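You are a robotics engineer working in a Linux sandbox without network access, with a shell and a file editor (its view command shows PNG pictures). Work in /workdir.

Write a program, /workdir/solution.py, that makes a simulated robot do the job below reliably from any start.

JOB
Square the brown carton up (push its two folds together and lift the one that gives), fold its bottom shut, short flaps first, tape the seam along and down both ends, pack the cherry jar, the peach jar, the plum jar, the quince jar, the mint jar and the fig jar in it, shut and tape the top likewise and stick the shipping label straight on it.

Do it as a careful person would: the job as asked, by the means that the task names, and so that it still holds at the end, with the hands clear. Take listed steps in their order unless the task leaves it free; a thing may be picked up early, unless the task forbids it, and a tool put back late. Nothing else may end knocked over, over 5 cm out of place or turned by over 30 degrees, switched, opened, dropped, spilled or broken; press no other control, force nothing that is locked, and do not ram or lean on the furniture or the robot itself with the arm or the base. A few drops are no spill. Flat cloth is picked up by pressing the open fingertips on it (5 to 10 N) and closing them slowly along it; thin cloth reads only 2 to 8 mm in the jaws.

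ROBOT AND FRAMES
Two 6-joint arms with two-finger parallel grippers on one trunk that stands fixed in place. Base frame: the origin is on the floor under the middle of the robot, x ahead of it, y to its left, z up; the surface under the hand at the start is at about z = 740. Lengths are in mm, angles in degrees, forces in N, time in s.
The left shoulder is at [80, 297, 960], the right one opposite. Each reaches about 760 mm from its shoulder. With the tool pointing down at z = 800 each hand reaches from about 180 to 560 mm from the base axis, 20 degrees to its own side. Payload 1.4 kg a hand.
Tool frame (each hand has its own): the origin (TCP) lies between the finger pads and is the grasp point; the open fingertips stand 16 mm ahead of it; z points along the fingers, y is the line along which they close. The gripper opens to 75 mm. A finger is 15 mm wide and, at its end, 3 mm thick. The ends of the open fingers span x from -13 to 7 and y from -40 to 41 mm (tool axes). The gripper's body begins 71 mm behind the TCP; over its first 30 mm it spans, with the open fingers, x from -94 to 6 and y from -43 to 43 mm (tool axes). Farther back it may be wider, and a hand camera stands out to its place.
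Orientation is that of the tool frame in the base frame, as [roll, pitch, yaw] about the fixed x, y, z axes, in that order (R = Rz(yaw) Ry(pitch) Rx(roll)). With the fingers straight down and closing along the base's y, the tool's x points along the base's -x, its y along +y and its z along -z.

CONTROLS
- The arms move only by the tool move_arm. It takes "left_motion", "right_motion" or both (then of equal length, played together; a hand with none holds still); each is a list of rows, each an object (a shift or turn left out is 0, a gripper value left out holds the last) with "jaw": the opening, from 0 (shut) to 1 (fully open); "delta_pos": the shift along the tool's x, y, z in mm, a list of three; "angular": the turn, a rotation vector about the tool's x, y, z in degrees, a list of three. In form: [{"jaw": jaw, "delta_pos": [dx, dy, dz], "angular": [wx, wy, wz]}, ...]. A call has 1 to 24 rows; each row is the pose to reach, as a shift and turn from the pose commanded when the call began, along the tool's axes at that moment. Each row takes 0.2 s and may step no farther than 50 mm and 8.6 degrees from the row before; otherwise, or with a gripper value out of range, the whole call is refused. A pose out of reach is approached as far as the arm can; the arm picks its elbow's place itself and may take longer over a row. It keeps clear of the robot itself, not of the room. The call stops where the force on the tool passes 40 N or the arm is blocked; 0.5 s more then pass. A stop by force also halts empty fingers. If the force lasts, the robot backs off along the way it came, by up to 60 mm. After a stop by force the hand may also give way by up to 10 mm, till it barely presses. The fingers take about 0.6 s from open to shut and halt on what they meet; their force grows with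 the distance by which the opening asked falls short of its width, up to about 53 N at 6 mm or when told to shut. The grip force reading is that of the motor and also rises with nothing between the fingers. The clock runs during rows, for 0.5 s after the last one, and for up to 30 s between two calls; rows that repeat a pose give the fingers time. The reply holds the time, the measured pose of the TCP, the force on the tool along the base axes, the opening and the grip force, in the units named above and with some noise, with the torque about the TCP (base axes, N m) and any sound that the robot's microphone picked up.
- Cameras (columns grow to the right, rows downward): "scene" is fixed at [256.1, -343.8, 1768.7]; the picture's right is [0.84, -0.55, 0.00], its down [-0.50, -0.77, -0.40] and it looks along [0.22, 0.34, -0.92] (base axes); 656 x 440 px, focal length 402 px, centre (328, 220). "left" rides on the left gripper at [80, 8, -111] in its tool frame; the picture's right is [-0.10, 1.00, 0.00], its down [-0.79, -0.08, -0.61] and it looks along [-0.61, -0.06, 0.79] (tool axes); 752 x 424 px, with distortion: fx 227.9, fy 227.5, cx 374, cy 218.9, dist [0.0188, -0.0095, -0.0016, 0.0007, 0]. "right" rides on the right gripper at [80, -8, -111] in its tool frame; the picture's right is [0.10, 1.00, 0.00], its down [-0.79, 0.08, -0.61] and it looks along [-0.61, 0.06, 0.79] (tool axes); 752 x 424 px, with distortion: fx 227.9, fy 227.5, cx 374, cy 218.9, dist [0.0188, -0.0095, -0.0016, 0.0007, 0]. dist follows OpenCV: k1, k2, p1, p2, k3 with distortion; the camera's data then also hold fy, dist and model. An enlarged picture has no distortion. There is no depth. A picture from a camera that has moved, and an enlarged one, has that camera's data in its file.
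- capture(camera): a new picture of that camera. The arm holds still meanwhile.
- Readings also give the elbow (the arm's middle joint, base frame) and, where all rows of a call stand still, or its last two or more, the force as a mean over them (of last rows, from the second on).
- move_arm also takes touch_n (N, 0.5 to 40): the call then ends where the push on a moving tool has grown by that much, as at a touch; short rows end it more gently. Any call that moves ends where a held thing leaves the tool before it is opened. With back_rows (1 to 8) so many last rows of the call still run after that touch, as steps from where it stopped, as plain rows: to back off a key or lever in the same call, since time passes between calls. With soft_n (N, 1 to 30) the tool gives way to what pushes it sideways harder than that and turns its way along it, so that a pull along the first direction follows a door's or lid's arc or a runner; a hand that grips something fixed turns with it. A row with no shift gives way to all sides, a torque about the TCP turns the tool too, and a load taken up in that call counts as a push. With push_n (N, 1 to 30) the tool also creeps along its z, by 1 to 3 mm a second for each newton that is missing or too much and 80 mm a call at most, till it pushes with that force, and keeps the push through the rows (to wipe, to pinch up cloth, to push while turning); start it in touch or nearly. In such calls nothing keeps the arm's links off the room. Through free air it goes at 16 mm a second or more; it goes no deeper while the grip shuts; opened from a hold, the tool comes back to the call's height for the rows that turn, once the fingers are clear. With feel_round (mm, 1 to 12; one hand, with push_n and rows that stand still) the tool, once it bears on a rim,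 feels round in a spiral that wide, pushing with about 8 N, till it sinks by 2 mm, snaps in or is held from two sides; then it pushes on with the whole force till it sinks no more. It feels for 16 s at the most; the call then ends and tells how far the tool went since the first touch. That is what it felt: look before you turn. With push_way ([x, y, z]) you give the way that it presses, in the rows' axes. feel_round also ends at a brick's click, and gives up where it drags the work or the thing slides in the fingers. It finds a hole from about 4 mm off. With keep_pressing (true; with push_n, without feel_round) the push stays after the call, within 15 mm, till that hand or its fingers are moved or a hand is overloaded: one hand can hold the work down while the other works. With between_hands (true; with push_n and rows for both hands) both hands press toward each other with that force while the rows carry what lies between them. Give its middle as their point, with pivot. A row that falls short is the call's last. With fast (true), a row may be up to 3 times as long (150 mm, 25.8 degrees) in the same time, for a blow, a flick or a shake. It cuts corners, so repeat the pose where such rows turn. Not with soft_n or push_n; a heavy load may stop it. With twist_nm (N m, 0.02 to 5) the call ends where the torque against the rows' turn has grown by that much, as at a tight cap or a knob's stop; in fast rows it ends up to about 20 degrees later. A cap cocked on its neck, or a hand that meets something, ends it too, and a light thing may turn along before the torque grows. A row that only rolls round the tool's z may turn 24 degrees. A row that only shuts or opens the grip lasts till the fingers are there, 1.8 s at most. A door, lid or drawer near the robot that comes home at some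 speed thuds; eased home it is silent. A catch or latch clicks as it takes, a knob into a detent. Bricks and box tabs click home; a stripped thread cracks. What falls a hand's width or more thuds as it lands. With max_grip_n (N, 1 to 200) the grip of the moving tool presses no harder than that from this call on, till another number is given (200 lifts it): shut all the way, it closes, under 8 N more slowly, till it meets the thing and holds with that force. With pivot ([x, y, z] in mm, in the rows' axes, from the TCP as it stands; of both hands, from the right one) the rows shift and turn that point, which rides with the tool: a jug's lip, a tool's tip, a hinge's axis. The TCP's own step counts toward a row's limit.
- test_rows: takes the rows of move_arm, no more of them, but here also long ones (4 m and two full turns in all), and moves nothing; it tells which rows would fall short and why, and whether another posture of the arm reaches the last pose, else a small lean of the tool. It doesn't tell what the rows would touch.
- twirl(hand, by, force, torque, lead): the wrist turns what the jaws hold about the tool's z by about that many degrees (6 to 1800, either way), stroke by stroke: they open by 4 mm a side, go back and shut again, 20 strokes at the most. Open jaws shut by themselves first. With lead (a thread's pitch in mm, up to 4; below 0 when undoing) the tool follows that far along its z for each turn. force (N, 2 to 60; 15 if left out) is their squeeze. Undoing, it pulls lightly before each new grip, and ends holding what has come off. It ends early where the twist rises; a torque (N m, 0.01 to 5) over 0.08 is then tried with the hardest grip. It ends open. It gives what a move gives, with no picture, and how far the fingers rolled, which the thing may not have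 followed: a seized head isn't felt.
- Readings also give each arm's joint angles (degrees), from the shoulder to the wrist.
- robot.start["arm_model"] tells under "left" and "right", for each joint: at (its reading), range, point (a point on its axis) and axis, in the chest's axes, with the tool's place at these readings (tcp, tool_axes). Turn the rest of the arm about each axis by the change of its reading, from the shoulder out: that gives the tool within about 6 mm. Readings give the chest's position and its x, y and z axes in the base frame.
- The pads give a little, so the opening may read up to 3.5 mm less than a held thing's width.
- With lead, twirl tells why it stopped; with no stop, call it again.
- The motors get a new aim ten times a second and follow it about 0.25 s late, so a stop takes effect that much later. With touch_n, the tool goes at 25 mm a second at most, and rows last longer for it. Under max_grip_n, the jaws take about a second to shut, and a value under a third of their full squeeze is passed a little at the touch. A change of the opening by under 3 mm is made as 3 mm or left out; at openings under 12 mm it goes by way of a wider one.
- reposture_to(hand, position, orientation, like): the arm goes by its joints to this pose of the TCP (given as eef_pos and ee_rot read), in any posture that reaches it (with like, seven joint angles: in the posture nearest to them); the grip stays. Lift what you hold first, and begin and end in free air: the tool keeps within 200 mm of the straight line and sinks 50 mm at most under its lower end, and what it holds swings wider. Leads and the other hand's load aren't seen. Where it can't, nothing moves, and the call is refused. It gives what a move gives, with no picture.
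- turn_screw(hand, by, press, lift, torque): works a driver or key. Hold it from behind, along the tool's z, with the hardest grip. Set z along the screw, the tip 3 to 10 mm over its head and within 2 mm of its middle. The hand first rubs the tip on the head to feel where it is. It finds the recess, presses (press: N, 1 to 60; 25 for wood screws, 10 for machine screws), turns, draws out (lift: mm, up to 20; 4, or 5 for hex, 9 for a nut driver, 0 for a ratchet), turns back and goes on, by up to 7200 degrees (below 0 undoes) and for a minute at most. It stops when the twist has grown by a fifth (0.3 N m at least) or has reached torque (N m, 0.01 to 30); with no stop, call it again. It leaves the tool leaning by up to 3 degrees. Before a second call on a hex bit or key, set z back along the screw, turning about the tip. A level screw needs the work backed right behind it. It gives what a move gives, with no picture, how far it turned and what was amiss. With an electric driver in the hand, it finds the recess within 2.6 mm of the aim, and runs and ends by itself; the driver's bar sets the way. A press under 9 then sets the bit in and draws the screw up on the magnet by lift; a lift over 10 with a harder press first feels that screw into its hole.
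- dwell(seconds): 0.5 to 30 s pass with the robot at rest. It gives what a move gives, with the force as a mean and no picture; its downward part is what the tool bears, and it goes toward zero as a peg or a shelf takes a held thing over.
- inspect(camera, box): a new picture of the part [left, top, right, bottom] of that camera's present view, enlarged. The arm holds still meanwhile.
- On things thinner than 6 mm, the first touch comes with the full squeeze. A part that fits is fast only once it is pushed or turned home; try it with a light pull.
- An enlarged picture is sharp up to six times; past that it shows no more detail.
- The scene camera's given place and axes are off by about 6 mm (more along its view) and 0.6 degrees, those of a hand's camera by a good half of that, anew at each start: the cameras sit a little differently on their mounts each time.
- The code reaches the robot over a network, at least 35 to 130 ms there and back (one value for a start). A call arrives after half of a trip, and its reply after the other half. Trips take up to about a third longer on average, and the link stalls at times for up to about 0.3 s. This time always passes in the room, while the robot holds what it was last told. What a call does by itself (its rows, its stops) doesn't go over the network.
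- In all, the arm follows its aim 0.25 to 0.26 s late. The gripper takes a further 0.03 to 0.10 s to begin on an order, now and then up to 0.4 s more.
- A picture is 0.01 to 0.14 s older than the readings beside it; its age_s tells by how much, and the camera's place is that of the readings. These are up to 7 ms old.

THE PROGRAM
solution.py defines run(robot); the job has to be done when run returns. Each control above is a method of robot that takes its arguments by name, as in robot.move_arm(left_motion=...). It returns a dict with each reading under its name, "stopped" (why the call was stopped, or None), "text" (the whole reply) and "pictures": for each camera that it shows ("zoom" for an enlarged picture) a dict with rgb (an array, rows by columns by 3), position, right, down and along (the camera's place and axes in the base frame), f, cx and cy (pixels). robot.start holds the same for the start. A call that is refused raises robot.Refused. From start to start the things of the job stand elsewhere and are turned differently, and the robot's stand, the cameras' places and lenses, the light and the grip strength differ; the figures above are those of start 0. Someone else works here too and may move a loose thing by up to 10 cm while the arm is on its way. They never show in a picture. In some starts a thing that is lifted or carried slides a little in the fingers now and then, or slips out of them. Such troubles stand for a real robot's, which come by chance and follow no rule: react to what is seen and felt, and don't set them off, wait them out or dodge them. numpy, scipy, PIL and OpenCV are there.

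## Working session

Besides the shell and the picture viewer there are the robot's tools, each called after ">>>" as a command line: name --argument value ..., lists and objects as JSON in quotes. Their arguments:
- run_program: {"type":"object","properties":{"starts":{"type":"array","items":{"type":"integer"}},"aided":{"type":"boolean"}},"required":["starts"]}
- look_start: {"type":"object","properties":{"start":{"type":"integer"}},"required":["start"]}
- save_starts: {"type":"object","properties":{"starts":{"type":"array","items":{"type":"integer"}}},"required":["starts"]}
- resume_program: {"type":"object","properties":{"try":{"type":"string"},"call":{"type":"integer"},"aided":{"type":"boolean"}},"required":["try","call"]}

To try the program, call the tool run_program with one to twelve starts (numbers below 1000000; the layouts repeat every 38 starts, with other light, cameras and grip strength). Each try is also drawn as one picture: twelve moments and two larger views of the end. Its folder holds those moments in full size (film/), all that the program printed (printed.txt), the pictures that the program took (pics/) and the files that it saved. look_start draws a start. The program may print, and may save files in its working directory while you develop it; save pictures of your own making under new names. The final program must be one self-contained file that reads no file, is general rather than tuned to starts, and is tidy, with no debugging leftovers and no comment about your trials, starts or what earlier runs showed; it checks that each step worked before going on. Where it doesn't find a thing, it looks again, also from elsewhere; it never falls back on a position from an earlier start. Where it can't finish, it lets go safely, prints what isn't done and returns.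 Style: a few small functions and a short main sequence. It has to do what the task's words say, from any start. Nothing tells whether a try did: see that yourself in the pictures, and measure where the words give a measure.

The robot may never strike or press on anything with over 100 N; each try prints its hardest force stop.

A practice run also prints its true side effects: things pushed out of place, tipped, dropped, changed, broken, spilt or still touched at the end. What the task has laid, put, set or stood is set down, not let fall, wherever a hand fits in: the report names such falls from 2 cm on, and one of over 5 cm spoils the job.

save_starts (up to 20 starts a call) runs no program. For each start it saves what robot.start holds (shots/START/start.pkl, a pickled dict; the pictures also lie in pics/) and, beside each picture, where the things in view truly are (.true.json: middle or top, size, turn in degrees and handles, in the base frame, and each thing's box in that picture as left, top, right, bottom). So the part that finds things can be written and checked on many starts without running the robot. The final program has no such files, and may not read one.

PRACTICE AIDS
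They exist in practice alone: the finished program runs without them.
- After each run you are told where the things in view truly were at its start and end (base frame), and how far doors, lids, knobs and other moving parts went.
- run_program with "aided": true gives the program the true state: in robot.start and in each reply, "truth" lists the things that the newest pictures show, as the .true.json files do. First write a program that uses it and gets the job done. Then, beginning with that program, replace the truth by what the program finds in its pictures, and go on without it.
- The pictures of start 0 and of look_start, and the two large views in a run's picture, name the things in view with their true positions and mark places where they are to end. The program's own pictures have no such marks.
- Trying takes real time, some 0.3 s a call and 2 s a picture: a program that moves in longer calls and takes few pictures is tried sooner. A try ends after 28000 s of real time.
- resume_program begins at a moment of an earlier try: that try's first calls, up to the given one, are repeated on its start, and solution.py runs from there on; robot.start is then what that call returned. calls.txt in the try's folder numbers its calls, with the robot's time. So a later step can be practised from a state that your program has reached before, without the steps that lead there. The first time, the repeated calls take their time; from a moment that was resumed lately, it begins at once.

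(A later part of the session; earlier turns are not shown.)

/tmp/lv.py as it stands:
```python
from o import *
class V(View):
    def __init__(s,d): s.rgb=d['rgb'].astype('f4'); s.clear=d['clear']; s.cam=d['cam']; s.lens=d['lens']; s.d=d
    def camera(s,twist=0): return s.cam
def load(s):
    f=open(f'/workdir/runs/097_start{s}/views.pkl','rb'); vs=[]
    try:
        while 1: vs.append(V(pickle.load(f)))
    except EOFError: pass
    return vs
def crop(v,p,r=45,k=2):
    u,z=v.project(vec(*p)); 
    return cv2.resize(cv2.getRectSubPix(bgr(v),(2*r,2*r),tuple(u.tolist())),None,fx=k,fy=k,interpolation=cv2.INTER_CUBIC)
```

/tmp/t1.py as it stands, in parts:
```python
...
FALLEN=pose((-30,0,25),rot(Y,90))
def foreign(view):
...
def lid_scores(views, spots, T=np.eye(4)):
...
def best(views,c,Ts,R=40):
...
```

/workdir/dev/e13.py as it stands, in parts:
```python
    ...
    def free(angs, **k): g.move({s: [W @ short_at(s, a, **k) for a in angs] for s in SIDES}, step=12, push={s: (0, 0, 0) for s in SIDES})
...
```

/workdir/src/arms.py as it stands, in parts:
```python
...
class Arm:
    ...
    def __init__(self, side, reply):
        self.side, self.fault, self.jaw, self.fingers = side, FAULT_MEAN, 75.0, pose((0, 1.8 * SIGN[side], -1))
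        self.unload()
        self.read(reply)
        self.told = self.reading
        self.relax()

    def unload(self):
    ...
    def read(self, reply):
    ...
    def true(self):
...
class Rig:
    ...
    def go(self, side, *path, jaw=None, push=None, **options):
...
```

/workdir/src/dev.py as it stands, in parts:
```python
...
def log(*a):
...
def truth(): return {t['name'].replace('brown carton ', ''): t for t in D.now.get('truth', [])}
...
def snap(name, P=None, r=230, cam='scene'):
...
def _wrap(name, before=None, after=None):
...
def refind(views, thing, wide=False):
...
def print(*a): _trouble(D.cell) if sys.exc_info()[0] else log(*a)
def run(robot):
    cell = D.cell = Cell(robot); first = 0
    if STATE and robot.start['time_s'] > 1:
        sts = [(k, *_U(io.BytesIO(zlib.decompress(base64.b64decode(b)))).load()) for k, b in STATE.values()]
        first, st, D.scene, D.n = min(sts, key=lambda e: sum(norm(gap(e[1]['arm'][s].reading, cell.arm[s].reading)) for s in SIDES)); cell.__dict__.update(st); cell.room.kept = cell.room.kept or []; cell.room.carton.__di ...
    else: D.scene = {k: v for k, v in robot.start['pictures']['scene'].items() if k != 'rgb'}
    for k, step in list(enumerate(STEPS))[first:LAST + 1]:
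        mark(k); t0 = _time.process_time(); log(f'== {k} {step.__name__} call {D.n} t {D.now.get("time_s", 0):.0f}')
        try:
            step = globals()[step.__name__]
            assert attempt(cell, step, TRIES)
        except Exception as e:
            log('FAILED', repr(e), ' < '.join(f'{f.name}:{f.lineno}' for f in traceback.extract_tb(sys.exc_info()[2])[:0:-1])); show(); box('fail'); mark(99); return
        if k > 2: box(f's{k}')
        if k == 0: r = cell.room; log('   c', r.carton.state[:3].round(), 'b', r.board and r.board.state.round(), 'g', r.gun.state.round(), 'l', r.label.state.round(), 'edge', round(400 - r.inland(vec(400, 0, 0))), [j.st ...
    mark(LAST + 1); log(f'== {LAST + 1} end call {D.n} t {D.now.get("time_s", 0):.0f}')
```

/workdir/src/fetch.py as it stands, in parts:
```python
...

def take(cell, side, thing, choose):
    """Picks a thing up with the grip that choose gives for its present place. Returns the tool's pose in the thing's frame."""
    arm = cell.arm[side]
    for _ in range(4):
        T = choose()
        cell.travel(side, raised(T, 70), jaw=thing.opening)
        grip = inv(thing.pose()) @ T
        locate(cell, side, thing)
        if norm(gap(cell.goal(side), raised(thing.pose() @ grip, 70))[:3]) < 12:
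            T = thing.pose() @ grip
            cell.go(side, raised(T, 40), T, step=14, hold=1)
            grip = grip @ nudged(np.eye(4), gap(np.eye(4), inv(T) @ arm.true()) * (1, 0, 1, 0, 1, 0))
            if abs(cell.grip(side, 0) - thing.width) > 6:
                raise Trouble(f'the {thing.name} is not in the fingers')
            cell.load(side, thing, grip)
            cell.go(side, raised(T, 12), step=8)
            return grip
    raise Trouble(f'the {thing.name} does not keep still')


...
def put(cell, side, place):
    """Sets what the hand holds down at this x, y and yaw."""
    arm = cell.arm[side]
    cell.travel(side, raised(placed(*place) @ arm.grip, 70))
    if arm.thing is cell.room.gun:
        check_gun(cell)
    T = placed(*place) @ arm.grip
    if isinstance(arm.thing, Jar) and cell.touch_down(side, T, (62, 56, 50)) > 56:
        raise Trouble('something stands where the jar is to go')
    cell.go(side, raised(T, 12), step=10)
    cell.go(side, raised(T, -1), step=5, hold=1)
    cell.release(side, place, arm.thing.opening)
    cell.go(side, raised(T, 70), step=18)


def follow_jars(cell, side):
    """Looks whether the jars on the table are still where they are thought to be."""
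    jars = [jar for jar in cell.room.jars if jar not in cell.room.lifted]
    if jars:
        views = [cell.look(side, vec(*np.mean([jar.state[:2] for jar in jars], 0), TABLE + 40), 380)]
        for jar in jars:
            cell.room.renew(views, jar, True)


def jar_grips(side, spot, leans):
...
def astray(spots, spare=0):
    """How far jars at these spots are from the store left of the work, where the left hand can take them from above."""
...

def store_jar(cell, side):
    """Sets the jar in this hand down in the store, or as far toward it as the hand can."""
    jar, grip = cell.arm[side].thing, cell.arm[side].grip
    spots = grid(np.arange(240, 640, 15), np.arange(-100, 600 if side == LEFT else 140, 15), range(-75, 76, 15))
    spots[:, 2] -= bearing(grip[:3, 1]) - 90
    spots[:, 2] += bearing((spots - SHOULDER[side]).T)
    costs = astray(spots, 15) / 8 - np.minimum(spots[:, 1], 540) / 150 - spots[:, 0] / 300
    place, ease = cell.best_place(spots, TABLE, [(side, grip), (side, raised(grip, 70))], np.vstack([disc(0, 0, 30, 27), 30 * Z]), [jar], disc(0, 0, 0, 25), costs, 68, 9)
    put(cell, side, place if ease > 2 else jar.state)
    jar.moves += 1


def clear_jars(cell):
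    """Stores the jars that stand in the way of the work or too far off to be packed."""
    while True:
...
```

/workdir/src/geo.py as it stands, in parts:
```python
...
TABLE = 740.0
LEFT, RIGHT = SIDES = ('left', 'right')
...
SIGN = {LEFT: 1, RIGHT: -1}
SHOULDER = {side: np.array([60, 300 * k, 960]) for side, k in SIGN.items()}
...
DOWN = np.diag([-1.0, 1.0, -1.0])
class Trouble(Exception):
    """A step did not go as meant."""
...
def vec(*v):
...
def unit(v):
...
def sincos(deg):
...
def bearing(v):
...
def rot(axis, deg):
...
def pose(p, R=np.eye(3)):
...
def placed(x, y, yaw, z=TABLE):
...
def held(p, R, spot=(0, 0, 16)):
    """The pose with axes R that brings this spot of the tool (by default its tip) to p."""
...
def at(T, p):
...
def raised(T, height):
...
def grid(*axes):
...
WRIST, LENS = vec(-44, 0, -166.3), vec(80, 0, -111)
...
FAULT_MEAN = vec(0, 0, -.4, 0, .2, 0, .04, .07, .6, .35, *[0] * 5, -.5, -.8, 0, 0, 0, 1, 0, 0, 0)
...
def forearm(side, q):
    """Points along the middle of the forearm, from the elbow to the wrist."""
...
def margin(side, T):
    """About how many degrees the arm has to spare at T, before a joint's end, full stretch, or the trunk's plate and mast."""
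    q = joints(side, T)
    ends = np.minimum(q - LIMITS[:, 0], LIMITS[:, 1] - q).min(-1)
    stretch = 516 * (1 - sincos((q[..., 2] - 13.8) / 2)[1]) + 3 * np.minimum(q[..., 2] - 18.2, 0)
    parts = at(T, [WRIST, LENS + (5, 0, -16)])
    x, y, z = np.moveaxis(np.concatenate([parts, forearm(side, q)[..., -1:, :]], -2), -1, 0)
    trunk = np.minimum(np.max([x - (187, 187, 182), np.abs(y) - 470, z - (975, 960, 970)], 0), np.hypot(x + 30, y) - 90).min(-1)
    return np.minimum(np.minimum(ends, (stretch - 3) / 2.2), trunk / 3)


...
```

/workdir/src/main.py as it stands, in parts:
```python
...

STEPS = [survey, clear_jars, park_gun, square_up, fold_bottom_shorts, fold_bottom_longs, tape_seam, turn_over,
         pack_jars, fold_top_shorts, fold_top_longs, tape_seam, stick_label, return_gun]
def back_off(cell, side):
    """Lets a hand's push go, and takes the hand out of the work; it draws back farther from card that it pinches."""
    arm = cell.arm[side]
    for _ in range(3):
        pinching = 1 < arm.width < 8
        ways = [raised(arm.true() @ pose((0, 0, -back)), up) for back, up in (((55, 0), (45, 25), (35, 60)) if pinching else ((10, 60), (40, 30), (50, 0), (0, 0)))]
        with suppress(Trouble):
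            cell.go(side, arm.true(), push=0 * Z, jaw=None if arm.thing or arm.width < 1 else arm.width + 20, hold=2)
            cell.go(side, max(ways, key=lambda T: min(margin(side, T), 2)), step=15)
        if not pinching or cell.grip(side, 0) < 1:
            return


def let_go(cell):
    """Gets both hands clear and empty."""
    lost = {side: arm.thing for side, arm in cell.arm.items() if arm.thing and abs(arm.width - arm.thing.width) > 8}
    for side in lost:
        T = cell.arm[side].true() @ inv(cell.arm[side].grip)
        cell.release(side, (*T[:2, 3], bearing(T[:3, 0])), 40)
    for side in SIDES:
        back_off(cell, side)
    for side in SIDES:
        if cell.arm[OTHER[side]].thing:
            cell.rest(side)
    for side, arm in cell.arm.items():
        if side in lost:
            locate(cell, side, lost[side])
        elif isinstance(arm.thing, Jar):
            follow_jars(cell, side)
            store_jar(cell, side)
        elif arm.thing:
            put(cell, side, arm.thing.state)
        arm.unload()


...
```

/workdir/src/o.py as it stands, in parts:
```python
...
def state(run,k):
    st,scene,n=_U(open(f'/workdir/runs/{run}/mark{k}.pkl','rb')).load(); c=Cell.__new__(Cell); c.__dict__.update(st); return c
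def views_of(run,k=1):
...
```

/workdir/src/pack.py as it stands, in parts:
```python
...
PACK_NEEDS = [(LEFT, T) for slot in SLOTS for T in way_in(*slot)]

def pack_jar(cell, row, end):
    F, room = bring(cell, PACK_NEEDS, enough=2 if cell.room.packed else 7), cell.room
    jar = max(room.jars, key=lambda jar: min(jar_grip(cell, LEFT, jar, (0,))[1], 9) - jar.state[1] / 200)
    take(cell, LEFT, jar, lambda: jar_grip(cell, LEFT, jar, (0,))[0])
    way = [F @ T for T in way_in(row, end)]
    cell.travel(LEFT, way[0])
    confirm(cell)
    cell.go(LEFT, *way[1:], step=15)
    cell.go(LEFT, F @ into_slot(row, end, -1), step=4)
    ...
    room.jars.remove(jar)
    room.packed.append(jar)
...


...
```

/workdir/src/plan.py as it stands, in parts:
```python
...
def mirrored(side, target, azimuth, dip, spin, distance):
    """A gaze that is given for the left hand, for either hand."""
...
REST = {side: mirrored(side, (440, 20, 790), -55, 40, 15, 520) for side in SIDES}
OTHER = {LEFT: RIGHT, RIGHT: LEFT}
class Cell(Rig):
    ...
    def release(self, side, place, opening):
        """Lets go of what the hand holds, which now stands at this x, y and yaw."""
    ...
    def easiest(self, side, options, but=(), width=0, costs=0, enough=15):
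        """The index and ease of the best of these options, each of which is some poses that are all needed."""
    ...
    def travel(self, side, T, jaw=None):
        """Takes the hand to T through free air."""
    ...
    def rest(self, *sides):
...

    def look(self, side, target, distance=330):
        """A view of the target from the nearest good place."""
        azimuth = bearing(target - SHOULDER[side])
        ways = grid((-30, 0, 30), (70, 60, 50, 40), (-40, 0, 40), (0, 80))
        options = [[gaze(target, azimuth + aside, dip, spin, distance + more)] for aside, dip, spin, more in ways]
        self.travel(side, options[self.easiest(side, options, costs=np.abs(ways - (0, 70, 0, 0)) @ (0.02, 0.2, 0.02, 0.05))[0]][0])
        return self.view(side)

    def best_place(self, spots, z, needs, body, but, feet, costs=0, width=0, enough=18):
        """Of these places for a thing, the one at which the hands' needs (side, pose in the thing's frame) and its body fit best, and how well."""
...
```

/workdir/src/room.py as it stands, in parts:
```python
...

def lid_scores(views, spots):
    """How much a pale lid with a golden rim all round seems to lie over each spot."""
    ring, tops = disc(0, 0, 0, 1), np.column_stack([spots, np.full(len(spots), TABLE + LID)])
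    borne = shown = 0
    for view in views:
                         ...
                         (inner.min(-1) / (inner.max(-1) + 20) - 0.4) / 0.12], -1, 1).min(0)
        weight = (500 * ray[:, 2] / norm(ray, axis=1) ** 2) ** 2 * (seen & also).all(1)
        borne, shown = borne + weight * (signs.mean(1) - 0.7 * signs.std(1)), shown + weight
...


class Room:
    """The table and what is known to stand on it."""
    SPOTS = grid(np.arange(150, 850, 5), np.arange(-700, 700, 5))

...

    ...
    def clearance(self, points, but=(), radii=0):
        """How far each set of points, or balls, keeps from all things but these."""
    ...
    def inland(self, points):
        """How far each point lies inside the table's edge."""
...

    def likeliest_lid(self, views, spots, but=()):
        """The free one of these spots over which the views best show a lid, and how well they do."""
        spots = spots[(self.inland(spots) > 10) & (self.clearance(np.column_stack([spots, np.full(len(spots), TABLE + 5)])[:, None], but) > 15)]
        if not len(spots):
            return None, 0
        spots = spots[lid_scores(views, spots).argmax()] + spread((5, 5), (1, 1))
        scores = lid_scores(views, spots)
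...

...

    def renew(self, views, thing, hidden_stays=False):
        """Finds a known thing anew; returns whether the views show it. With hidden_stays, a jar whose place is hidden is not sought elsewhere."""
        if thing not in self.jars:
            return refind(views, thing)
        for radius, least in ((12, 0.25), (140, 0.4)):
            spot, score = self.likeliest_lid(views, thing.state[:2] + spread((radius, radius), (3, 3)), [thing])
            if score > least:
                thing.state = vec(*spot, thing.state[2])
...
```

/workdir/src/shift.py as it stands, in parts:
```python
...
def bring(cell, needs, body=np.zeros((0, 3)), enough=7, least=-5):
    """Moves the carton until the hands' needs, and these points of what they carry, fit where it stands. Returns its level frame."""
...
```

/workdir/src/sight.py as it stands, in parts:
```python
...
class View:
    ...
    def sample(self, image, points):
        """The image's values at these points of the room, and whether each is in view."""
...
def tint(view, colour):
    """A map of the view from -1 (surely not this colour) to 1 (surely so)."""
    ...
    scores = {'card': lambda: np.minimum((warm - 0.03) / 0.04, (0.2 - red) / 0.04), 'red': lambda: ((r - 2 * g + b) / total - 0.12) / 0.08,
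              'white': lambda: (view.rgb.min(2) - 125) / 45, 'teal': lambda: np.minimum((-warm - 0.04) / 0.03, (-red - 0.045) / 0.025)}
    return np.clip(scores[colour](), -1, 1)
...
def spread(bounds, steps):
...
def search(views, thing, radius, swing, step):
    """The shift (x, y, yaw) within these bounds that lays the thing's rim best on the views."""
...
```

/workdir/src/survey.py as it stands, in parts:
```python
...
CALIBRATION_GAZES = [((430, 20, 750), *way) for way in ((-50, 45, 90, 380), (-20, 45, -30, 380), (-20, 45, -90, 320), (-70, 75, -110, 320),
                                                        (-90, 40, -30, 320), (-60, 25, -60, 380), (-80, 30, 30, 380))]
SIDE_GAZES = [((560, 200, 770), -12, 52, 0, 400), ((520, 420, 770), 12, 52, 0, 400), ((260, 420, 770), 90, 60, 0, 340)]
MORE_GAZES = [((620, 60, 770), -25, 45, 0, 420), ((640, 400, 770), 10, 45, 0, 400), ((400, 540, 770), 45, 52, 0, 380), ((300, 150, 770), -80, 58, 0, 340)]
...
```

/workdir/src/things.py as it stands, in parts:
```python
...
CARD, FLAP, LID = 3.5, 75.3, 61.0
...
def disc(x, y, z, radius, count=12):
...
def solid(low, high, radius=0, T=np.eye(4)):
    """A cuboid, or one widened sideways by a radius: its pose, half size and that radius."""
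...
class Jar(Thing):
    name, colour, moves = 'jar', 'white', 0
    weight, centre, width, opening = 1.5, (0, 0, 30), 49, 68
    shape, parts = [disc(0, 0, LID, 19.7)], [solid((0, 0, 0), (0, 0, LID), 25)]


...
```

```bash
cd /workdir/src; sed '/^if __name__/,$d' /tmp/t1.py > /tmp/t0.py; cat > /tmp/t2.py <<'E'
exec(open('/tmp/t0.py').read())
def bands(views,spot,T):
    axis,c=T[:3,2],vec(*spot,TABLE)+at(T,30*Z); out=[]
    for view in views:
        aside=unit(np.cross(view.camera()[:3,3]-c,axis)); up=np.cross(axis,aside); s,co=sincos(np.arange(-50,51,12.5))
        ring=23*(s[:,None]*aside+co[:,None]*up)
        out.append([np.median(view.sample(view.rgb,c+h*axis+ring)[0],0) for h in (25,-22)])
    return np.array(out)
YAWS=np.arange(0,180,10); Ts=[pose((0,0,0),rot(Z,y))@FALLEN for y in YAWS]
for s in (7,12,19):
    vs=load(s)[:18]
    for v in vs: v.f=foreign(v)
    for k in range(0,len(vs),3):
        v=vs[k]; j=v.d['jars'][k//3]; t=min((x for n,x in v.d['truth'].items() if 'jar' in n),key=lambda x:norm(vec(*x['centre'][:2])-j[:2])); c=vec(*t['centre'][:2])
        if t['tilt']<80: continue
        views=vs[k:k+3]; i,p,sc=best(views,c,Ts); b=bands(views,p,Ts[i]); near=p+spread((6,6),(2,2))
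        r,g,bl=np.moveaxis(b,-1,0); hue=np.degrees(np.arctan2(3**.5*(g-bl),2*r-g-bl))
        print(s,t['name'],t['yaw'],YAWS[i],[round(lid_scores(views,near,pose((0,0,0),rot(Z,YAWS[i]+e))@FALLEN).max(),2).item() for e in (0,180)],hue.round().tolist())
E
python3 -c "exec(open('/tmp/t2.py').read())" | cut -c1-250; cat survey.py | sed -n 1,115p
```

```text
7 peach jar 57.0 150 [0.6, 0.0] [[50.0, 25.0], [47.0, 29.0], [50.0, 28.0]]
7 cherry jar 3.0 90 [-0.02, 0.37] [[1.0, 44.0], [-1.0, 56.0], [-3.0, 51.0]]
12 fig jar 17.0 110 [0.04, 0.49] [[57.0, 34.0], [21.0, 33.0], [18.0, 52.0]]
12 cherry jar -14.0 80 [0.0, 0.74] [[9.0, 33.0], [1.0, 51.0], [-0.0, 49.0]]
12 quince jar -119.0 150 [0.0, 0.0] [[60.0, 49.0], [47.0, 30.0], [43.0, 97.0]]
12 mint jar 50.0 140 [0.0, -0.0] [[40.0, 89.0], [33.0, 102.0], [48.0, 106.0]]
12 peach jar 180.0 90 [0.0, -0.68] [[29.0, 30.0], [41.0, 23.0], [39.0, 18.0]]
19 mint jar 170.0 80 [-0.76, 0.0] [[114.0, 38.0], [102.0, 46.0], [102.0, 42.0]]
19 quince jar 0.0 90 [0.0, -0.74] [[43.0, 44.0], [44.0, 45.0], [39.0, 46.0]]
19 fig jar -164.0 110 [0.0, -0.5] [[45.0, 11.0], [44.0, 19.0], [45.0, 18.0]]
19 cherry jar 11.0 100 [0.0, 0.0] [[3.0, 37.0], [1.0, 15.0], [1.0, 32.0]]


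# ---------------------------------------------------------------- looking round

CALIBRATION_GAZES = [((430, 20, 750), *way) for way in ((-50, 45, 90, 380), (-20, 45, -30, 380), (-20, 45, -90, 320), (-70, 75, -110, 320),
                                                        (-90, 40, -30, 320), (-60, 25, -60, 380), (-80, 30, 30, 380))]
SIDE_GAZES = [((560, 200, 770), -12, 52, 0, 400), ((520, 420, 770), 12, 52, 0, 400), ((260, 420, 770), 90, 60, 0, 340)]
MORE_GAZES = [((620, 60, 770), -25, 45, 0, 420), ((640, 400, 770), 10, 45, 0, 400), ((400, 540, 770), 45, 52, 0, 380), ((300, 150, 770), -80, 58, 0, 340)]


def calibrate(cell, view, doubt):
    """Learns the arms' faults from a view of the flat carton. Returns the doubt that is left of both."""
    carton, before, unknown = cell.room.carton, cell.room.carton.state, doubt[0, 0] > 900

    def fit(shift, doubt):
        carton.state = before + np.r_[shift, np.zeros(9)]
        x, after, support = refine(view, carton, doubt, aim_error(view, carton), (14, 10, 6, 4, 3, 2, 2))
        return support * (x @ np.linalg.pinv(doubt, 1e-9) @ x < 60), carton.state + x[:12], x[12:], after

    fits = [fit((0, 0, yaw), doubt) for yaw in ((0, 180) if unknown else (0,))]
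    if max(entry[0] for entry in fits) < 0.7:
        carton.state = before
        shift = search([view], carton, 130, 45, 10)
        moved = [fit(shift + (0, 0, yaw), doubt + np.diag(np.r_[50, 50, 10, np.zeros(57)] ** 2)) for yaw in ((0, 180) if unknown else (0,))]
        fits += [entry for entry in moved if entry[0] > 0.8]
    _, carton.state, change, after = max(fits + [(0.75 if unknown else 0.55, before, np.zeros(48), doubt)], key=lambda entry: entry[0])
    for side, part in zip(SIDES, change.reshape(2, 24)):
        cell.arm[side].learn(cell.arm[side].fault + part)
    return after


def tour(cell, side, gazes):
    for way in gazes:
        cell.go(side, *sweep(side, cell.goal(side), mirrored(side, *way)), step=45)
        yield cell.view(side)
    cell.go(side, *sweep(side, cell.goal(side), REST[side]), step=45)


def survey(cell):
    """Calibrates both arms on the flat carton and finds the things."""
    room = cell.room
    cell.move({side: sweep(side, cell.goal(side), REST[side]) for side in SIDES}, jaw=dict.fromkeys(SIDES, 0), step=45)
    views = [cell.view(side) for side in SIDES]
    room.carton = Carton((420, 30, 0, 178, *[0] * 8))
    room.carton.state[:3] += search(views, room.carton, 200, 90, 14)
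    doubt = np.diag(np.r_[50, 50, 10, np.zeros(9), FAULT_SPREAD, FAULT_SPREAD] ** 2)
    for view in views:
        doubt = calibrate(cell, view, doubt)
    close = []
    for side in SIDES:
        for k, view in enumerate(tour(cell, side, CALIBRATION_GAZES + SIDE_GAZES)):
            if k < len(CALIBRATION_GAZES):
                doubt = calibrate(cell, view, doubt)
            (close if k < len(CALIBRATION_GAZES) else views).append(view)
    if doubt[0, 0] > 100:
        raise Trouble('the flat carton was not found')
    room.carton.state[2] = wrapped(room.carton.state[2])
    room.find_table(views + close)
    for more in ([], MORE_GAZES):
        views += [view for side in SIDES if more for view in tour(cell, side, more)]
        room.find_fixtures(views)
        room.find_jars(views + close, 6)
        if room.gun and room.label and len(room.jars) == 6:
            room.gun_home = Gun(room.gun.state)
            return
    raise Trouble('not all things were found')


def likelier(views, carton, flaps, bend):
    """How much better the views bear out the carton with these flaps at this bend than with them as they are thought to be."""
    def score():
        found = [edges(view, Outline(view, carton, carton.state, 7), 2)[:2] for view in views]
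        return sum(hits.sum() - 0.62 * seen.sum() for seen, hits in found)

    before, thought = score(), carton.state.copy()
    carton.state[4:8][list(flaps)] = bend
    after, carton.state = score(), thought
    return after - before


def find_form(views, carton, wide):
    """Finds the carton in the likeliest of the forms that its last handling may have left it in. Returns whether it did."""
    fits = [(0.1, carton.axes, carton.state)]
    for carton.axes, state in [(carton.axes, carton.state), *carton.else_forms]:
        carton.state = state
        fits.append((refind(views, carton, wide), carton.axes, np.r_[carton.state[:4], state[4:]]))
        if fits[-1][0] > 0.85:
            break
    support, carton.axes, carton.state = max(fits, key=lambda fit: fit[0])
    return support > 0.1


def see_carton(cell):
    """Takes the hands to rest and finds the carton anew from there, else from nearer. Returns the views."""
    carton = cell.room.carton
    cell.rest()
    views = [cell.view(side) for side in SIDES]
    for side in (*SIDES, None):
        if find_form(views, carton, side != LEFT):
            carton.else_forms = []
            return views
        if side:
            views.append(cell.look(side, carton.pose()[:3, 3], 400))
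            cell.rest(side)
    raise Trouble('the carton was not found')


def confirm(cell):
    """Makes sure, just before the hands close in, that the carton has not been moved."""
    carton, before = cell.room.carton, cell.room.carton.state
    seen = refind([cell.view(side) for side in SIDES], carton)
    change = carton.state - before
    if seen and (norm(change[:2]) > 12 or abs(change[2]) > 5):
        raise Trouble('the carton was moved')
    carton.state = before
```

```bash
cd /workdir/src; grep -n "kept\|locate(\|\.look(" *.py | grep -v "^x\|^a[0-9]\|^dev"; cat dry.py; ./e <<'E'
sub('geo.py', """    parts = at(T, [WRIST, LENS + (5, 0, -16)])
    x, y, z = np.moveaxis(np.concatenate([parts, forearm(side, q)[..., -1:, :]], -2), -1, 0)
    trunk = np.minimum(np.max([x - (187, 187, 182), np.abs(y) - 470, z - (975, 960, 970)], 0), np.hypot(x + 30, y) - 90).min(-1)
    return np.minimum(np.minimum(ends, (stretch - 3) / 2.2), trunk / 3)
""", """    parts, fore = at(T, [WRIST, LENS + (5, 0, -16)]), forearm(side, q)
    x, y, z = np.moveaxis(np.concatenate([parts, fore[..., -1:, :]], -2), -1, 0)
    trunk = np.minimum(np.max([x - (187, 187, 182), np.abs(y) - 470, z - (975, 960, 970)], 0), np.hypot(x + 30, y) - 90).min(-1)
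    upper = SHOULDER[side] + (fore[..., :1, :] - SHOULDER[side]) * np.linspace(0, 0.6, 4)[:, None]
    return np.min([ends, (stretch - 3) / 2.2, trunk / 3, (norm(upper - parts[..., 1:, :], axis=-1).min(-1) - 100) / 3], 0)
""")
sub('geo.py', "or the trunk's plate and mast.", "the trunk's plate and mast, or its own upper arm.")
sub('sight.py', """(-red - 0.045) / 0.025)}""", """(-red - 0.045) / 0.025),
              'jar': lambda: np.maximum(r - 0.85 * np.minimum(g, b), g - b - 0.12 * total) / total / 0.04,
              'gold': lambda: 1 - np.abs(cv2.cvtColor(view.rgb, cv2.COLOR_RGB2HSV)[..., 0] - 46) / 15}""")
sub('things.py', """    name, colour, moves = 'jar', 'white', 0
    weight, centre, width, opening = 1.5, (0, 0, 30), 49, 68
    shape, parts = [disc(0, 0, LID, 19.7)], [solid((0, 0, 0), (0, 0, LID), 25)]
""", """    \"\"\"A jar. If it has been knocked over, its lid points along its yaw.\"\"\"
    name, colour, moves, lying = 'jar', 'white', 0, False
    weight, centre, width, opening = 1.5, (0, 0, 30), 49, 68
    shape, parts = [disc(0, 0, LID, 19.7)], [solid((0, 0, 0), (0, 0, LID), 25)]
    FALLEN = pose((-30, 0, 25), rot(Y, 90))

    def pose(self, state=None):
        return super().pose(state) @ (self.FALLEN if self.lying else np.eye(4))
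""")
sub('room.py', '''def lid_scores(views, spots):
    """How much a pale lid with a golden rim all round seems to lie over each spot."""
    ring, tops = disc(0, 0, 0, 1), np.column_stack([spots, np.full(len(spots), TABLE + LID)])
''', '''def lid_scores(views, spots, T=placed(0, 0, 0)):
    """How much the views show the pale lid and golden rim of a jar with pose T, moved to each spot."""
    ring, tops = disc(0, 0, 0, 1) @ T[:3, :3].T, np.pad(spots, ((0, 0), (0, 1))) + at(T, LID * Z)
''')
sub('room.py', "(500 * ray[:, 2] / norm", "(500 * np.maximum(ray @ T[:3, 2], 0) / norm")
sub('room.py', '''class Room:
''', '''def body_scores(views, spots, yaws):
    """How much the views show the outline of a jar that lies at each of these yaws and spots."""
    centres = np.column_stack([spots, np.full(len(spots), TABLE + 25)])
    s, c = np.array(sincos(np.r_[0, 0, 0, 180, 180, 180, 30:151:30, 210:331:30]))[..., None]
    along, (borne, shown) = np.r_[[-0.6, 0, 0.6] * 2, [1] * 5, [-1] * 5], np.zeros((2, len(yaws), len(spots)))
    for view in views:
        ray, image = (view.camera()[:3, 3] - centres)[:, None], tint(view, 'jar')
        for k, axis in enumerate(rot(Z, yaw) @ X for yaw in yaws):
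            aside = unit(np.cross(ray, axis))
            rim = c * aside + s * np.sign(ray @ axis)[..., None] * np.cross(aside, axis)
            (inner, seen), (outer, also) = [view.sample(image, centres[:, None] + r * rim + h * np.outer(along, axis)) for r, h in ((20, 26), (29, 35))]
            borne[k] += (seen * also * (inner - outer)).sum(1) / 2
            shown[k] += (seen * also).sum(1)
    return borne / (shown + 4)


def lid_end(views, state):
    """How much the views bear out that a jar which lies here has its lid toward this yaw."""
    T, band = placed(*state) @ Jar.FALLEN, disc(0, 0, 55, 23, 24)[8:17]
    gold = np.mean([np.prod(view.sample(tint(view, 'gold'), at(T, band)), 0) for view in views])
    return gold + lid_scores(views, spread((6, 6), (2, 2)), T).max()


class Room:
''')
sub('room.py', '''    def likeliest_lid(self, views, spots, but=()):
        """The free one of these spots over which the views best show a lid, and how well they do."""
        spots = spots[(self.inland(spots) > 10) & (self.clearance(np.column_stack([spots, np.full(len(spots), TABLE + 5)])[:, None], but) > 15)]
        if not len(spots):
            return None, 0
''', '''    def free(self, spots, but):
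        """Those of the spots at which a jar has room."""
        return spots[(self.inland(spots) > 10) & (self.clearance(np.column_stack([spots, np.full(len(spots), TABLE + 10)])[:, None], but) > 15)]

    def likeliest_lid(self, views, spots, but=()):
        """The free one of these spots over which the views best show a lid, and how well they do."""
        spots = self.free(spots, but)
        if not len(spots):
            return None, 0
''')
sub('room.py', '''    def renew(self, views, thing, hidden_stays=False):
''', '''    def find_fallen(self, views, jar, radius, swing):
        """Finds a jar on its side within these bounds; returns whether the views show it."""
        state = jar.state
        for reach, step, turns in ((radius, 5, np.arange(-swing, swing, 10)), (5, 1, np.arange(-10, 11, 2))):
            spots, yaws = np.vstack([state[:2], self.free(state[:2] + spread((reach, reach), (step, step)), [jar])]), state[2] + turns
            scores = body_scores(views, spots, yaws) - norm(spots - jar.state[:2], axis=1) / 1000
            yaw, spot = np.nonzero(scores >= scores.max() - 0.05 * (step == 1))
            state = vec(*spots[spot].mean(0), yaws[yaw].mean())
        if scores.max() > 0.3:
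            jar.state, jar.lying = state, True
        return scores.max() > 0.3

    def renew(self, views, thing, hidden_stays=False):
''')
sub('room.py', '''            return refind(views, thing)
''', '''            return refind(views, thing)
        if thing.lying:
            return self.find_fallen(views, thing, 20, 15)
''')
sub('plan.py', '''    def look(self, side, target, distance=330):
        """A view of the target from the nearest good place."""
        azimuth = bearing(target - SHOULDER[side])
''', '''    def look(self, side, target, distance=330, skew=0, slope=70):
        """A view of the target, as near to this skew from the arm's own direction and to this slope as the arm can."""
        azimuth = bearing(target - SHOULDER[side]) + skew
''')
sub('plan.py', "np.abs(ways - (0, 70, 0, 0))", "np.abs(ways - (0, slope, 0, 0))")
sub('plan.py', '''    def best_place(''', '''    def look_round(self, side, spot, distance):
        """Views of a spot on the table from three sides."""
        return [self.look(side, vec(*spot[:2], TABLE + 30), distance, skew, 50) for skew in (-50, 0, 50)]

    def best_place(''')
sub('arms.py', "self.side, self.fault, self.jaw, self.fingers = side, FAULT_MEAN, 75.0, pose((0, 1.8 * SIGN[side], -1))", "self.side, self.fault, self.jaw, self.fingers = side, FAULT_MEAN, 75.0, pose((0, 1.8 * SIGN[side], -1))\n        self.missed = None")
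sub('fetch.py', '''def take(cell, side, thing, choose):
''', '''def seek_jar(cell, side, jar):
    """Finds a jar that may have been moved or knocked over."""
    views = cell.look_round(side, jar.state, 290)
    spot, score = cell.room.likeliest_lid(views, jar.state[:2] + spread((200, 200), (3, 3)), [jar])
    if score > 0.45:
        jar.state, jar.lying = vec(*spot, 0), False
    elif cell.room.find_fallen(views, jar, 200, 90):
        jar.state, jar.moves = max(jar.state, jar.state + 180 * Z, key=lambda state: lid_end(views, state)), 0
    else:
        raise Trouble('a jar was not found')


def take(cell, side, thing, choose):
''')
sub('fetch.py', '''    arm = cell.arm[side]
    for _ in range(4):
        T = choose()''', '''    arm = cell.arm[side]
    arm.missed = thing
    for _ in range(4):
        T = choose()''')
sub('fetch.py', '''            cell.load(side, thing, grip)
            cell.go''', '''            cell.load(side, thing, grip)
            arm.missed = None
            cell.go''')
sub('fetch.py', "cell.travel(side, raised(placed(*place) @ arm.grip, 70))", "cell.travel(side, raised(arm.thing.pose(place) @ arm.grip, 70))")
sub('fetch.py', "    T = placed(*place) @ arm.grip\n", "    T = arm.thing.pose(place) @ arm.grip\n")
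sub('fetch.py', "        raise Trouble('something stands where", "        cell.room.kept.append(solid((0, 0, 0), (0, 0, LID), 0, placed(*place)))\n        raise Trouble('something stands where")
sub('fetch.py', "views = [cell.look(side, vec(*np.mean([jar.state[:2] for jar in jars], 0), TABLE + 40), 380)]", "views = cell.look_round(side, np.mean([jar.state for jar in jars], 0), 380)")
fn('fetch.py', 'jar_grip', '''# Grips across a lying jar; with the first three it can be stood up.
ACROSS = np.array([pose((-3, 0, 44), rot(Z, 180 * (lean < 0)) @ rot(Y, -lean) @ DOWN) for lean in (55, -45, 45, 90, -90, 70, -70, 110, -110, 130, -130)])


def jar_grip(cell, side, jar, leans=(0, 15, 30, 40, 50, 57, 64)):
    """The best grip on a jar, upright if that can be, and its ease."""
    grips, ways = jar_grips(side, jar.state, leans)
    grips, costs = (jar.pose() @ ACROSS, 6 * (np.arange(len(ACROSS)) > 2)) if jar.lying else (grips, ways[:, 0] / 10 + np.abs(ways[:, 1]) / 100)
    best, ease = cell.easiest(side, [[T, raised(T, 70)] for T in grips], [jar], 68, costs, 9)
    return grips[best], ease
''')
fn('fetch.py', 'store_jar', '''def store_jar(cell, side):
    """Stands the jar in this hand in the store, or as far toward it as the hand can. One that this grip cannot stand up is laid where the next grip can."""
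    jar, grip = cell.arm[side].thing, cell.arm[side].grip
    jar.lying &= grip[2, 2] > -0.48
    L = inv(placed(0, 0, 0)) @ jar.pose((0, 0, 0))
    needs = [(side, raised(L @ T, h)) for T in [grip] + [ACROSS[int(grip[1, 1] < 0)]] * int(jar.lying) for h in (0, 70)]
    spots = grid(np.arange(240, 640, 15), np.arange(-100, 600 if side == LEFT else 140, 15), range(-90, 91, 15))
    spots[:, 2] -= bearing(grip[:3, 1]) - 90
    spots[:, 2] += bearing((spots - SHOULDER[side]).T)
    costs = astray(spots, 15) / 8 - np.minimum(spots[:, 1], 540) / 150 - spots[:, 0] / 300
    place, ease = cell.best_place(spots, TABLE, needs, at(L, np.vstack([disc(0, 0, 30, 27), np.outer((5, 30, 56), Z)])), [jar], disc(0, 0, 0, 25), costs, 68, 9)
    put(cell, side, place if ease > 2 or margin(side, jar.pose() @ grip) < 0 else jar.state)
    jar.moves += 1
''')
fn('fetch.py', 'clear_jars', '''def move_jar(cell, jars):
    """Stores the handiest of these jars."""
    eases = {(side, jar): min(jar_grip(cell, side, jar)[1], 7) - 5 * (side == RIGHT) - 3 * jar.moves + astray(jar.state) / 500 for side in SIDES for jar in jars}
    side, jar = max(eases, key=eases.get)
    cell.rest(OTHER[side])
    take(cell, side, jar, lambda: jar_grip(cell, side, jar)[0])
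    store_jar(cell, side)


def clear_jars(cell):
    """Stores the jars that lie, stand in the way of the work or stand too far off to be packed."""
    while strays := [jar for jar in cell.room.jars if jar.moves < 3 and (jar.lying or astray(jar.state) > 0 or jar_grip(cell, LEFT, jar, (0,))[1] < 1)]:
        move_jar(cell, strays)
''')
sub('pack.py', '''def pack_jar(cell, row, end):
    F, room = bring(cell, PACK_NEEDS, enough=2 if cell.room.packed else 7), cell.room
    jar = max(room.jars, key=lambda jar: min(jar_grip(cell, LEFT, jar, (0,))[1], 9) - jar.state[1] / 200)
''', '''def pack_jar(cell, row, end):
    """Fills a slot with the handiest jar; if none can be taken from above, one is stood somewhere better instead."""
    F, room = bring(cell, PACK_NEEDS, enough=2 if cell.room.packed else 7), cell.room
    eases = {jar: jar_grip(cell, LEFT, jar, (0,))[1] for jar in room.jars if not jar.lying}
    if max(eases.values(), default=-9) < -3:
        return move_jar(cell, room.jars)
    jar = max(eases, key=lambda jar: min(eases[jar], 9) - jar.state[1] / 200)
''')
fn('main.py', 'let_go', '''def let_go(cell):
    """Gets both hands clear and empty, and finds what they have missed or lost."""
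    for side, arm in cell.arm.items():
        if arm.thing and abs(arm.width - arm.thing.width) > 8:
            arm.missed, T = arm.thing, arm.true() @ inv(arm.grip)
            cell.release(side, (*T[:2, 3], bearing(T[:3, 0])), 40)
        back_off(cell, side)
    for side in SIDES:
        if cell.arm[OTHER[side]].thing:
            cell.rest(side)
    for side, arm in cell.arm.items():
        if arm.missed:
            (seek_jar if isinstance(arm.missed, Jar) else locate)(cell, side, arm.missed)
        elif isinstance(arm.thing, Jar):
            follow_jars(cell, side)
            store_jar(cell, side)
        elif arm.thing:
            put(cell, side, arm.thing.state)
        arm.missed = None
        arm.unload()
''')
sub('dev.py', "cell.room.kept = cell.room.kept or [];", "cell.room.kept = cell.room.kept or []; [a.__dict__.setdefault('missed', None) for a in cell.arm.values()];")
sub('o.py', "c.__dict__.update(st); return c", "c.__dict__.update(st); [a.__dict__.setdefault('missed', None) for a in c.arm.values()]; return c")
E
cat > x9.py <<'E'

_clear = clear_jars
_wrap('seek_jar', after=lambda r, cell, side, jar: log('   sought', jar.state.round(), jar.lying, min(((k, np.round(v['centre']).tolist(), v.get('yaw'), v.get('tilt')) for k, v in truth().items() if 'jar' in k and 'centre' in v), key=lambda e: norm(e[1][:2] - jar.state[:2]), default=None)))
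def clear_jars(cell):
    rng = np.random.default_rng(int(cell.room.gun.state[0]))
    if not any(getattr(j, 'ready', 0) for j in cell.room.jars): _clear(cell)
    cell.room.jars[0].ready = 1
    for jar in list(cell.room.jars)[:4]:
        if any(j.lying for j in cell.room.jars): _clear(cell)
        if jar_grip(cell, LEFT, jar, (0,))[1] < 2 or getattr(jar, 'laid', 0): continue
        jar.laid = 1
        take(cell, LEFT, jar, lambda: jar_grip(cell, LEFT, jar, (0,))[0])
        a = cell.arm[LEFT]; opts = []
        for yaw in rng.permutation(np.arange(0, 360, 15)):
            for tilt in (-68, 50):
                opts.append(held((*jar.state[:2], TABLE + 43), rot(Z, yaw) @ rot(Y, tilt) @ DOWN, (0, 0, 22)))
        e = cell.ease(LEFT, np.array(opts), [jar], 68); k = np.flatnonzero(e > min(3, e.max() - 1))[0]; T = opts[k]
        cell.travel(LEFT, raised(T, 70)); cell.go(LEFT, T, step=12); cell.release(LEFT, jar.state, 75); cell.go(LEFT, T @ pose((0, 0, -45)), raised(T @ pose((0, 0, -45)), 50))
        log('laid'); a.missed = jar; let_go(cell); _clear(cell)
    _clear(cell)
    cell.rest(); snap('all', vec(450, 380, 760), 250)
    log({k.split()[0]: (np.round(v['centre']).tolist(), v.get('tilt')) for k, v in truth().items() if 'jar' in k})
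TRIES = 7
E
./b.py 1 x9.py; cat > /tmp/t1.py <<'E'
from o import *
import re
for s in (7,12,19):
    t=open(f'/workdir/runs/097_start{s}/stops.txt').read()
    for blk in re.split(r'\n(?=\[\d+\] )',t)[:4]:
        g=lambda k: np.array(eval(re.search(k+r': (\[.*?\])',blk).group(1)))
        T=pose(g('left_eef_pos'),Rotation.from_euler('xyz',g('left_ee_rot'),degrees=True).as_matrix())
        print(s,margin(LEFT,T).round(1),end='; ')
print([margin(s,REST[s]) for s in SIDES],[round(margin(LEFT,mirrored(LEFT,*w))) for w in CALIBRATION_GAZES+SIDE_GAZES+MORE_GAZES])
E
python3 -c "exec(open('/tmp/t1.py').read())"
```

```text
dry.py:7:    run,seed=a; rng=np.random.default_rng(seed); c=state(run,1); r=c.room; r.kept=[]; r.carton.else_forms=[]
fetch.py:5:def locate(cell, side, thing):
fetch.py:8:        view = cell.look(side, vec(*thing.state[:2], TABLE + 40), distance) if distance else cell.view(side)
fetch.py:21:        locate(cell, side, thing)
fetch.py:67:        views = [cell.look(side, vec(*np.mean([jar.state[:2] for jar in jars], 0), TABLE + 40), 380)]
fetch.py:139:    locate(cell, RIGHT, gun)
main.py:35:            locate(cell, side, lost[side])
pack.py:86:    if not refind([cell.look(RIGHT, at(label.pose(), (0, 0, 75)), 260)], label):
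pack.py:98:    cell.room.kept = cell.room.gun_home.solids()
room.py:57:        self.jars, self.packed, self.lifted, self.kept = [], [], [], []
room.py:73:        """How far each point lies inside the table's edge and off what is kept free."""
room.py:74:        return np.min([self.inland(points), *[distance(points, *part) - 40 for part in self.kept]], 0)
square.py:21:    """The same with the hand nearly level, so that the upper wall is kept level by the fingers' faces and not by their friction."""
survey.py:103:            views.append(cell.look(side, carton.pose()[:3, 3], 400))
"""dry.py [seed] [starts]: plans the whole job without the simulator"""
import sys,traceback,collections
from o import *
import o
from multiprocessing import Pool
def one(a):
    run,seed=a; rng=np.random.default_rng(seed); c=state(run,1); r=c.room; r.kept=[]; r.carton.else_forms=[]
    for j in r.jars: j.__dict__.setdefault('moves',0)
    low=collections.defaultdict(lambda:99); notes=[]; n=[0]
    def move(self,paths,step=30,jaw=None,push=None,hold=0,**k):
        for s,w in (jaw or {}).items(): self.arm[s].jaw=w; self.arm[s].width=max(w,3)
        for s,p in paths.items():
            p=[p] if isinstance(p,np.ndarray) else list(p); m=margin(s,np.array(p)).min(); who=[f.name for f in traceback.extract_stack() if f.filename=='sol' and f.name not in('go','press','lift','grip','both','roll','travel','touch_down')][-1]
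            low[who+s[0]]=min(low[who+s[0]],m); self.arm[s].goal=p[-1]; self.arm[s].push=np.zeros(3)
    Rig.move=move; Rig.call=lambda *a,**k:None; Arm.true=lambda s:s.goal; Arm.force=lambda s:np.zeros(3); Cell.view=lambda *a:None
    Rig.touch_down=lambda self,s,T,h:(self.go(s,T),0)[1]
    def grip(self,s,w,**k):
        self.arm[s].jaw=w; f=sys._getframe(1).f_locals; return f['thing'].width if 'thing' in f else 3
    Rig.grip=grip
    def see(cell):
        cell.rest(); ca=r.carton; ca.else_forms=[]
        if n[0]: ca.state=ca.state+np.r_[rng.normal(size=3)*(6,6,2),np.zeros(9)]; n[0]=0
    o.see_carton=see; o.confirm=o.locate=o.check_flap_held=lambda *a:None; o.check_gun=lambda c:True; o.refind=lambda *a:1; o.check_flaps=lambda c,*a:see(c)
    if not hasattr(o,'_r'): o._r=o.roll; o._p=o.plan_shift
    o.roll=lambda *a,**k:(o._r(*a,**k),True)[1]
    def ps(*a,**k):
        x=o._p(*a,**k); n[0]=1; notes.append(f'{step.__name__[:1]}{STEPS.index(step)}{x[0].__name__[0] if x[0] else 0}{x[3]:.0f}'[1:]); return x
    o.plan_shift=ps; t=time.time()
    for step in STEPS[1:]:
        try:
            step(c)
            if step.__name__=='square_up': r.carton.state[4]=-12
        except Trouble as e: notes.append(f'FAIL {step.__name__}: {e} '+'<'.join(f.name for f in traceback.extract_tb(sys.exc_info()[2])[:0:-1])); break
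    pickle.dump({k:v for k,v in c.__dict__.items()},open(f'/tmp/dry{run[9:]}.pkl','wb'))
    return f"{run[9:]:>3} {time.time()-t:.0f}s "+' '.join(notes)+' | '+' '.join(f'{k}:{v:.0f}' for k,v in low.items() if v<2)
if __name__=='__main__':
    runs={}
    for f in sorted(glob.glob('/workdir/runs/0[6-9]*/mark1.pkl')+glob.glob('/workdir/runs/[1-9]*/mark1.pkl')):
        run=f.split('/')[3]; runs[int(run[9:])%38]=run
    seed=int(sys.argv[1]); pick=[int(a) for a in sys.argv[2:]] or sorted(runs)
    with Pool(2) as p:
        for line in p.imap(one,[(runs[s],seed+s) for s in pick]): print(line,flush=True)
2218 lines
7 -6.5; 7 -6.2; 7 -6.2; 7 -6.2; 12 -6.7; 12 -6.9; 12 -5.9; 12 -5.8; 19 10.9; 19 10.6; 19 -6.9; 19 -6.9; [np.float64(16.031827809227224), np.float64(16.031827809227224)] [18, 23, 9, 12, 17, 21, 22, 27, 28, 14, 34, 39, 27, 20]
```

```bash
cd /workdir/src; sed -i 's/axis=-1).min(-1) - 100) \/ 3\], 0)/axis=-1).min(-1) - 93) \/ 3], 0)/' geo.py; ./b.py 1 x9.py
```

```text
2218 lines
```

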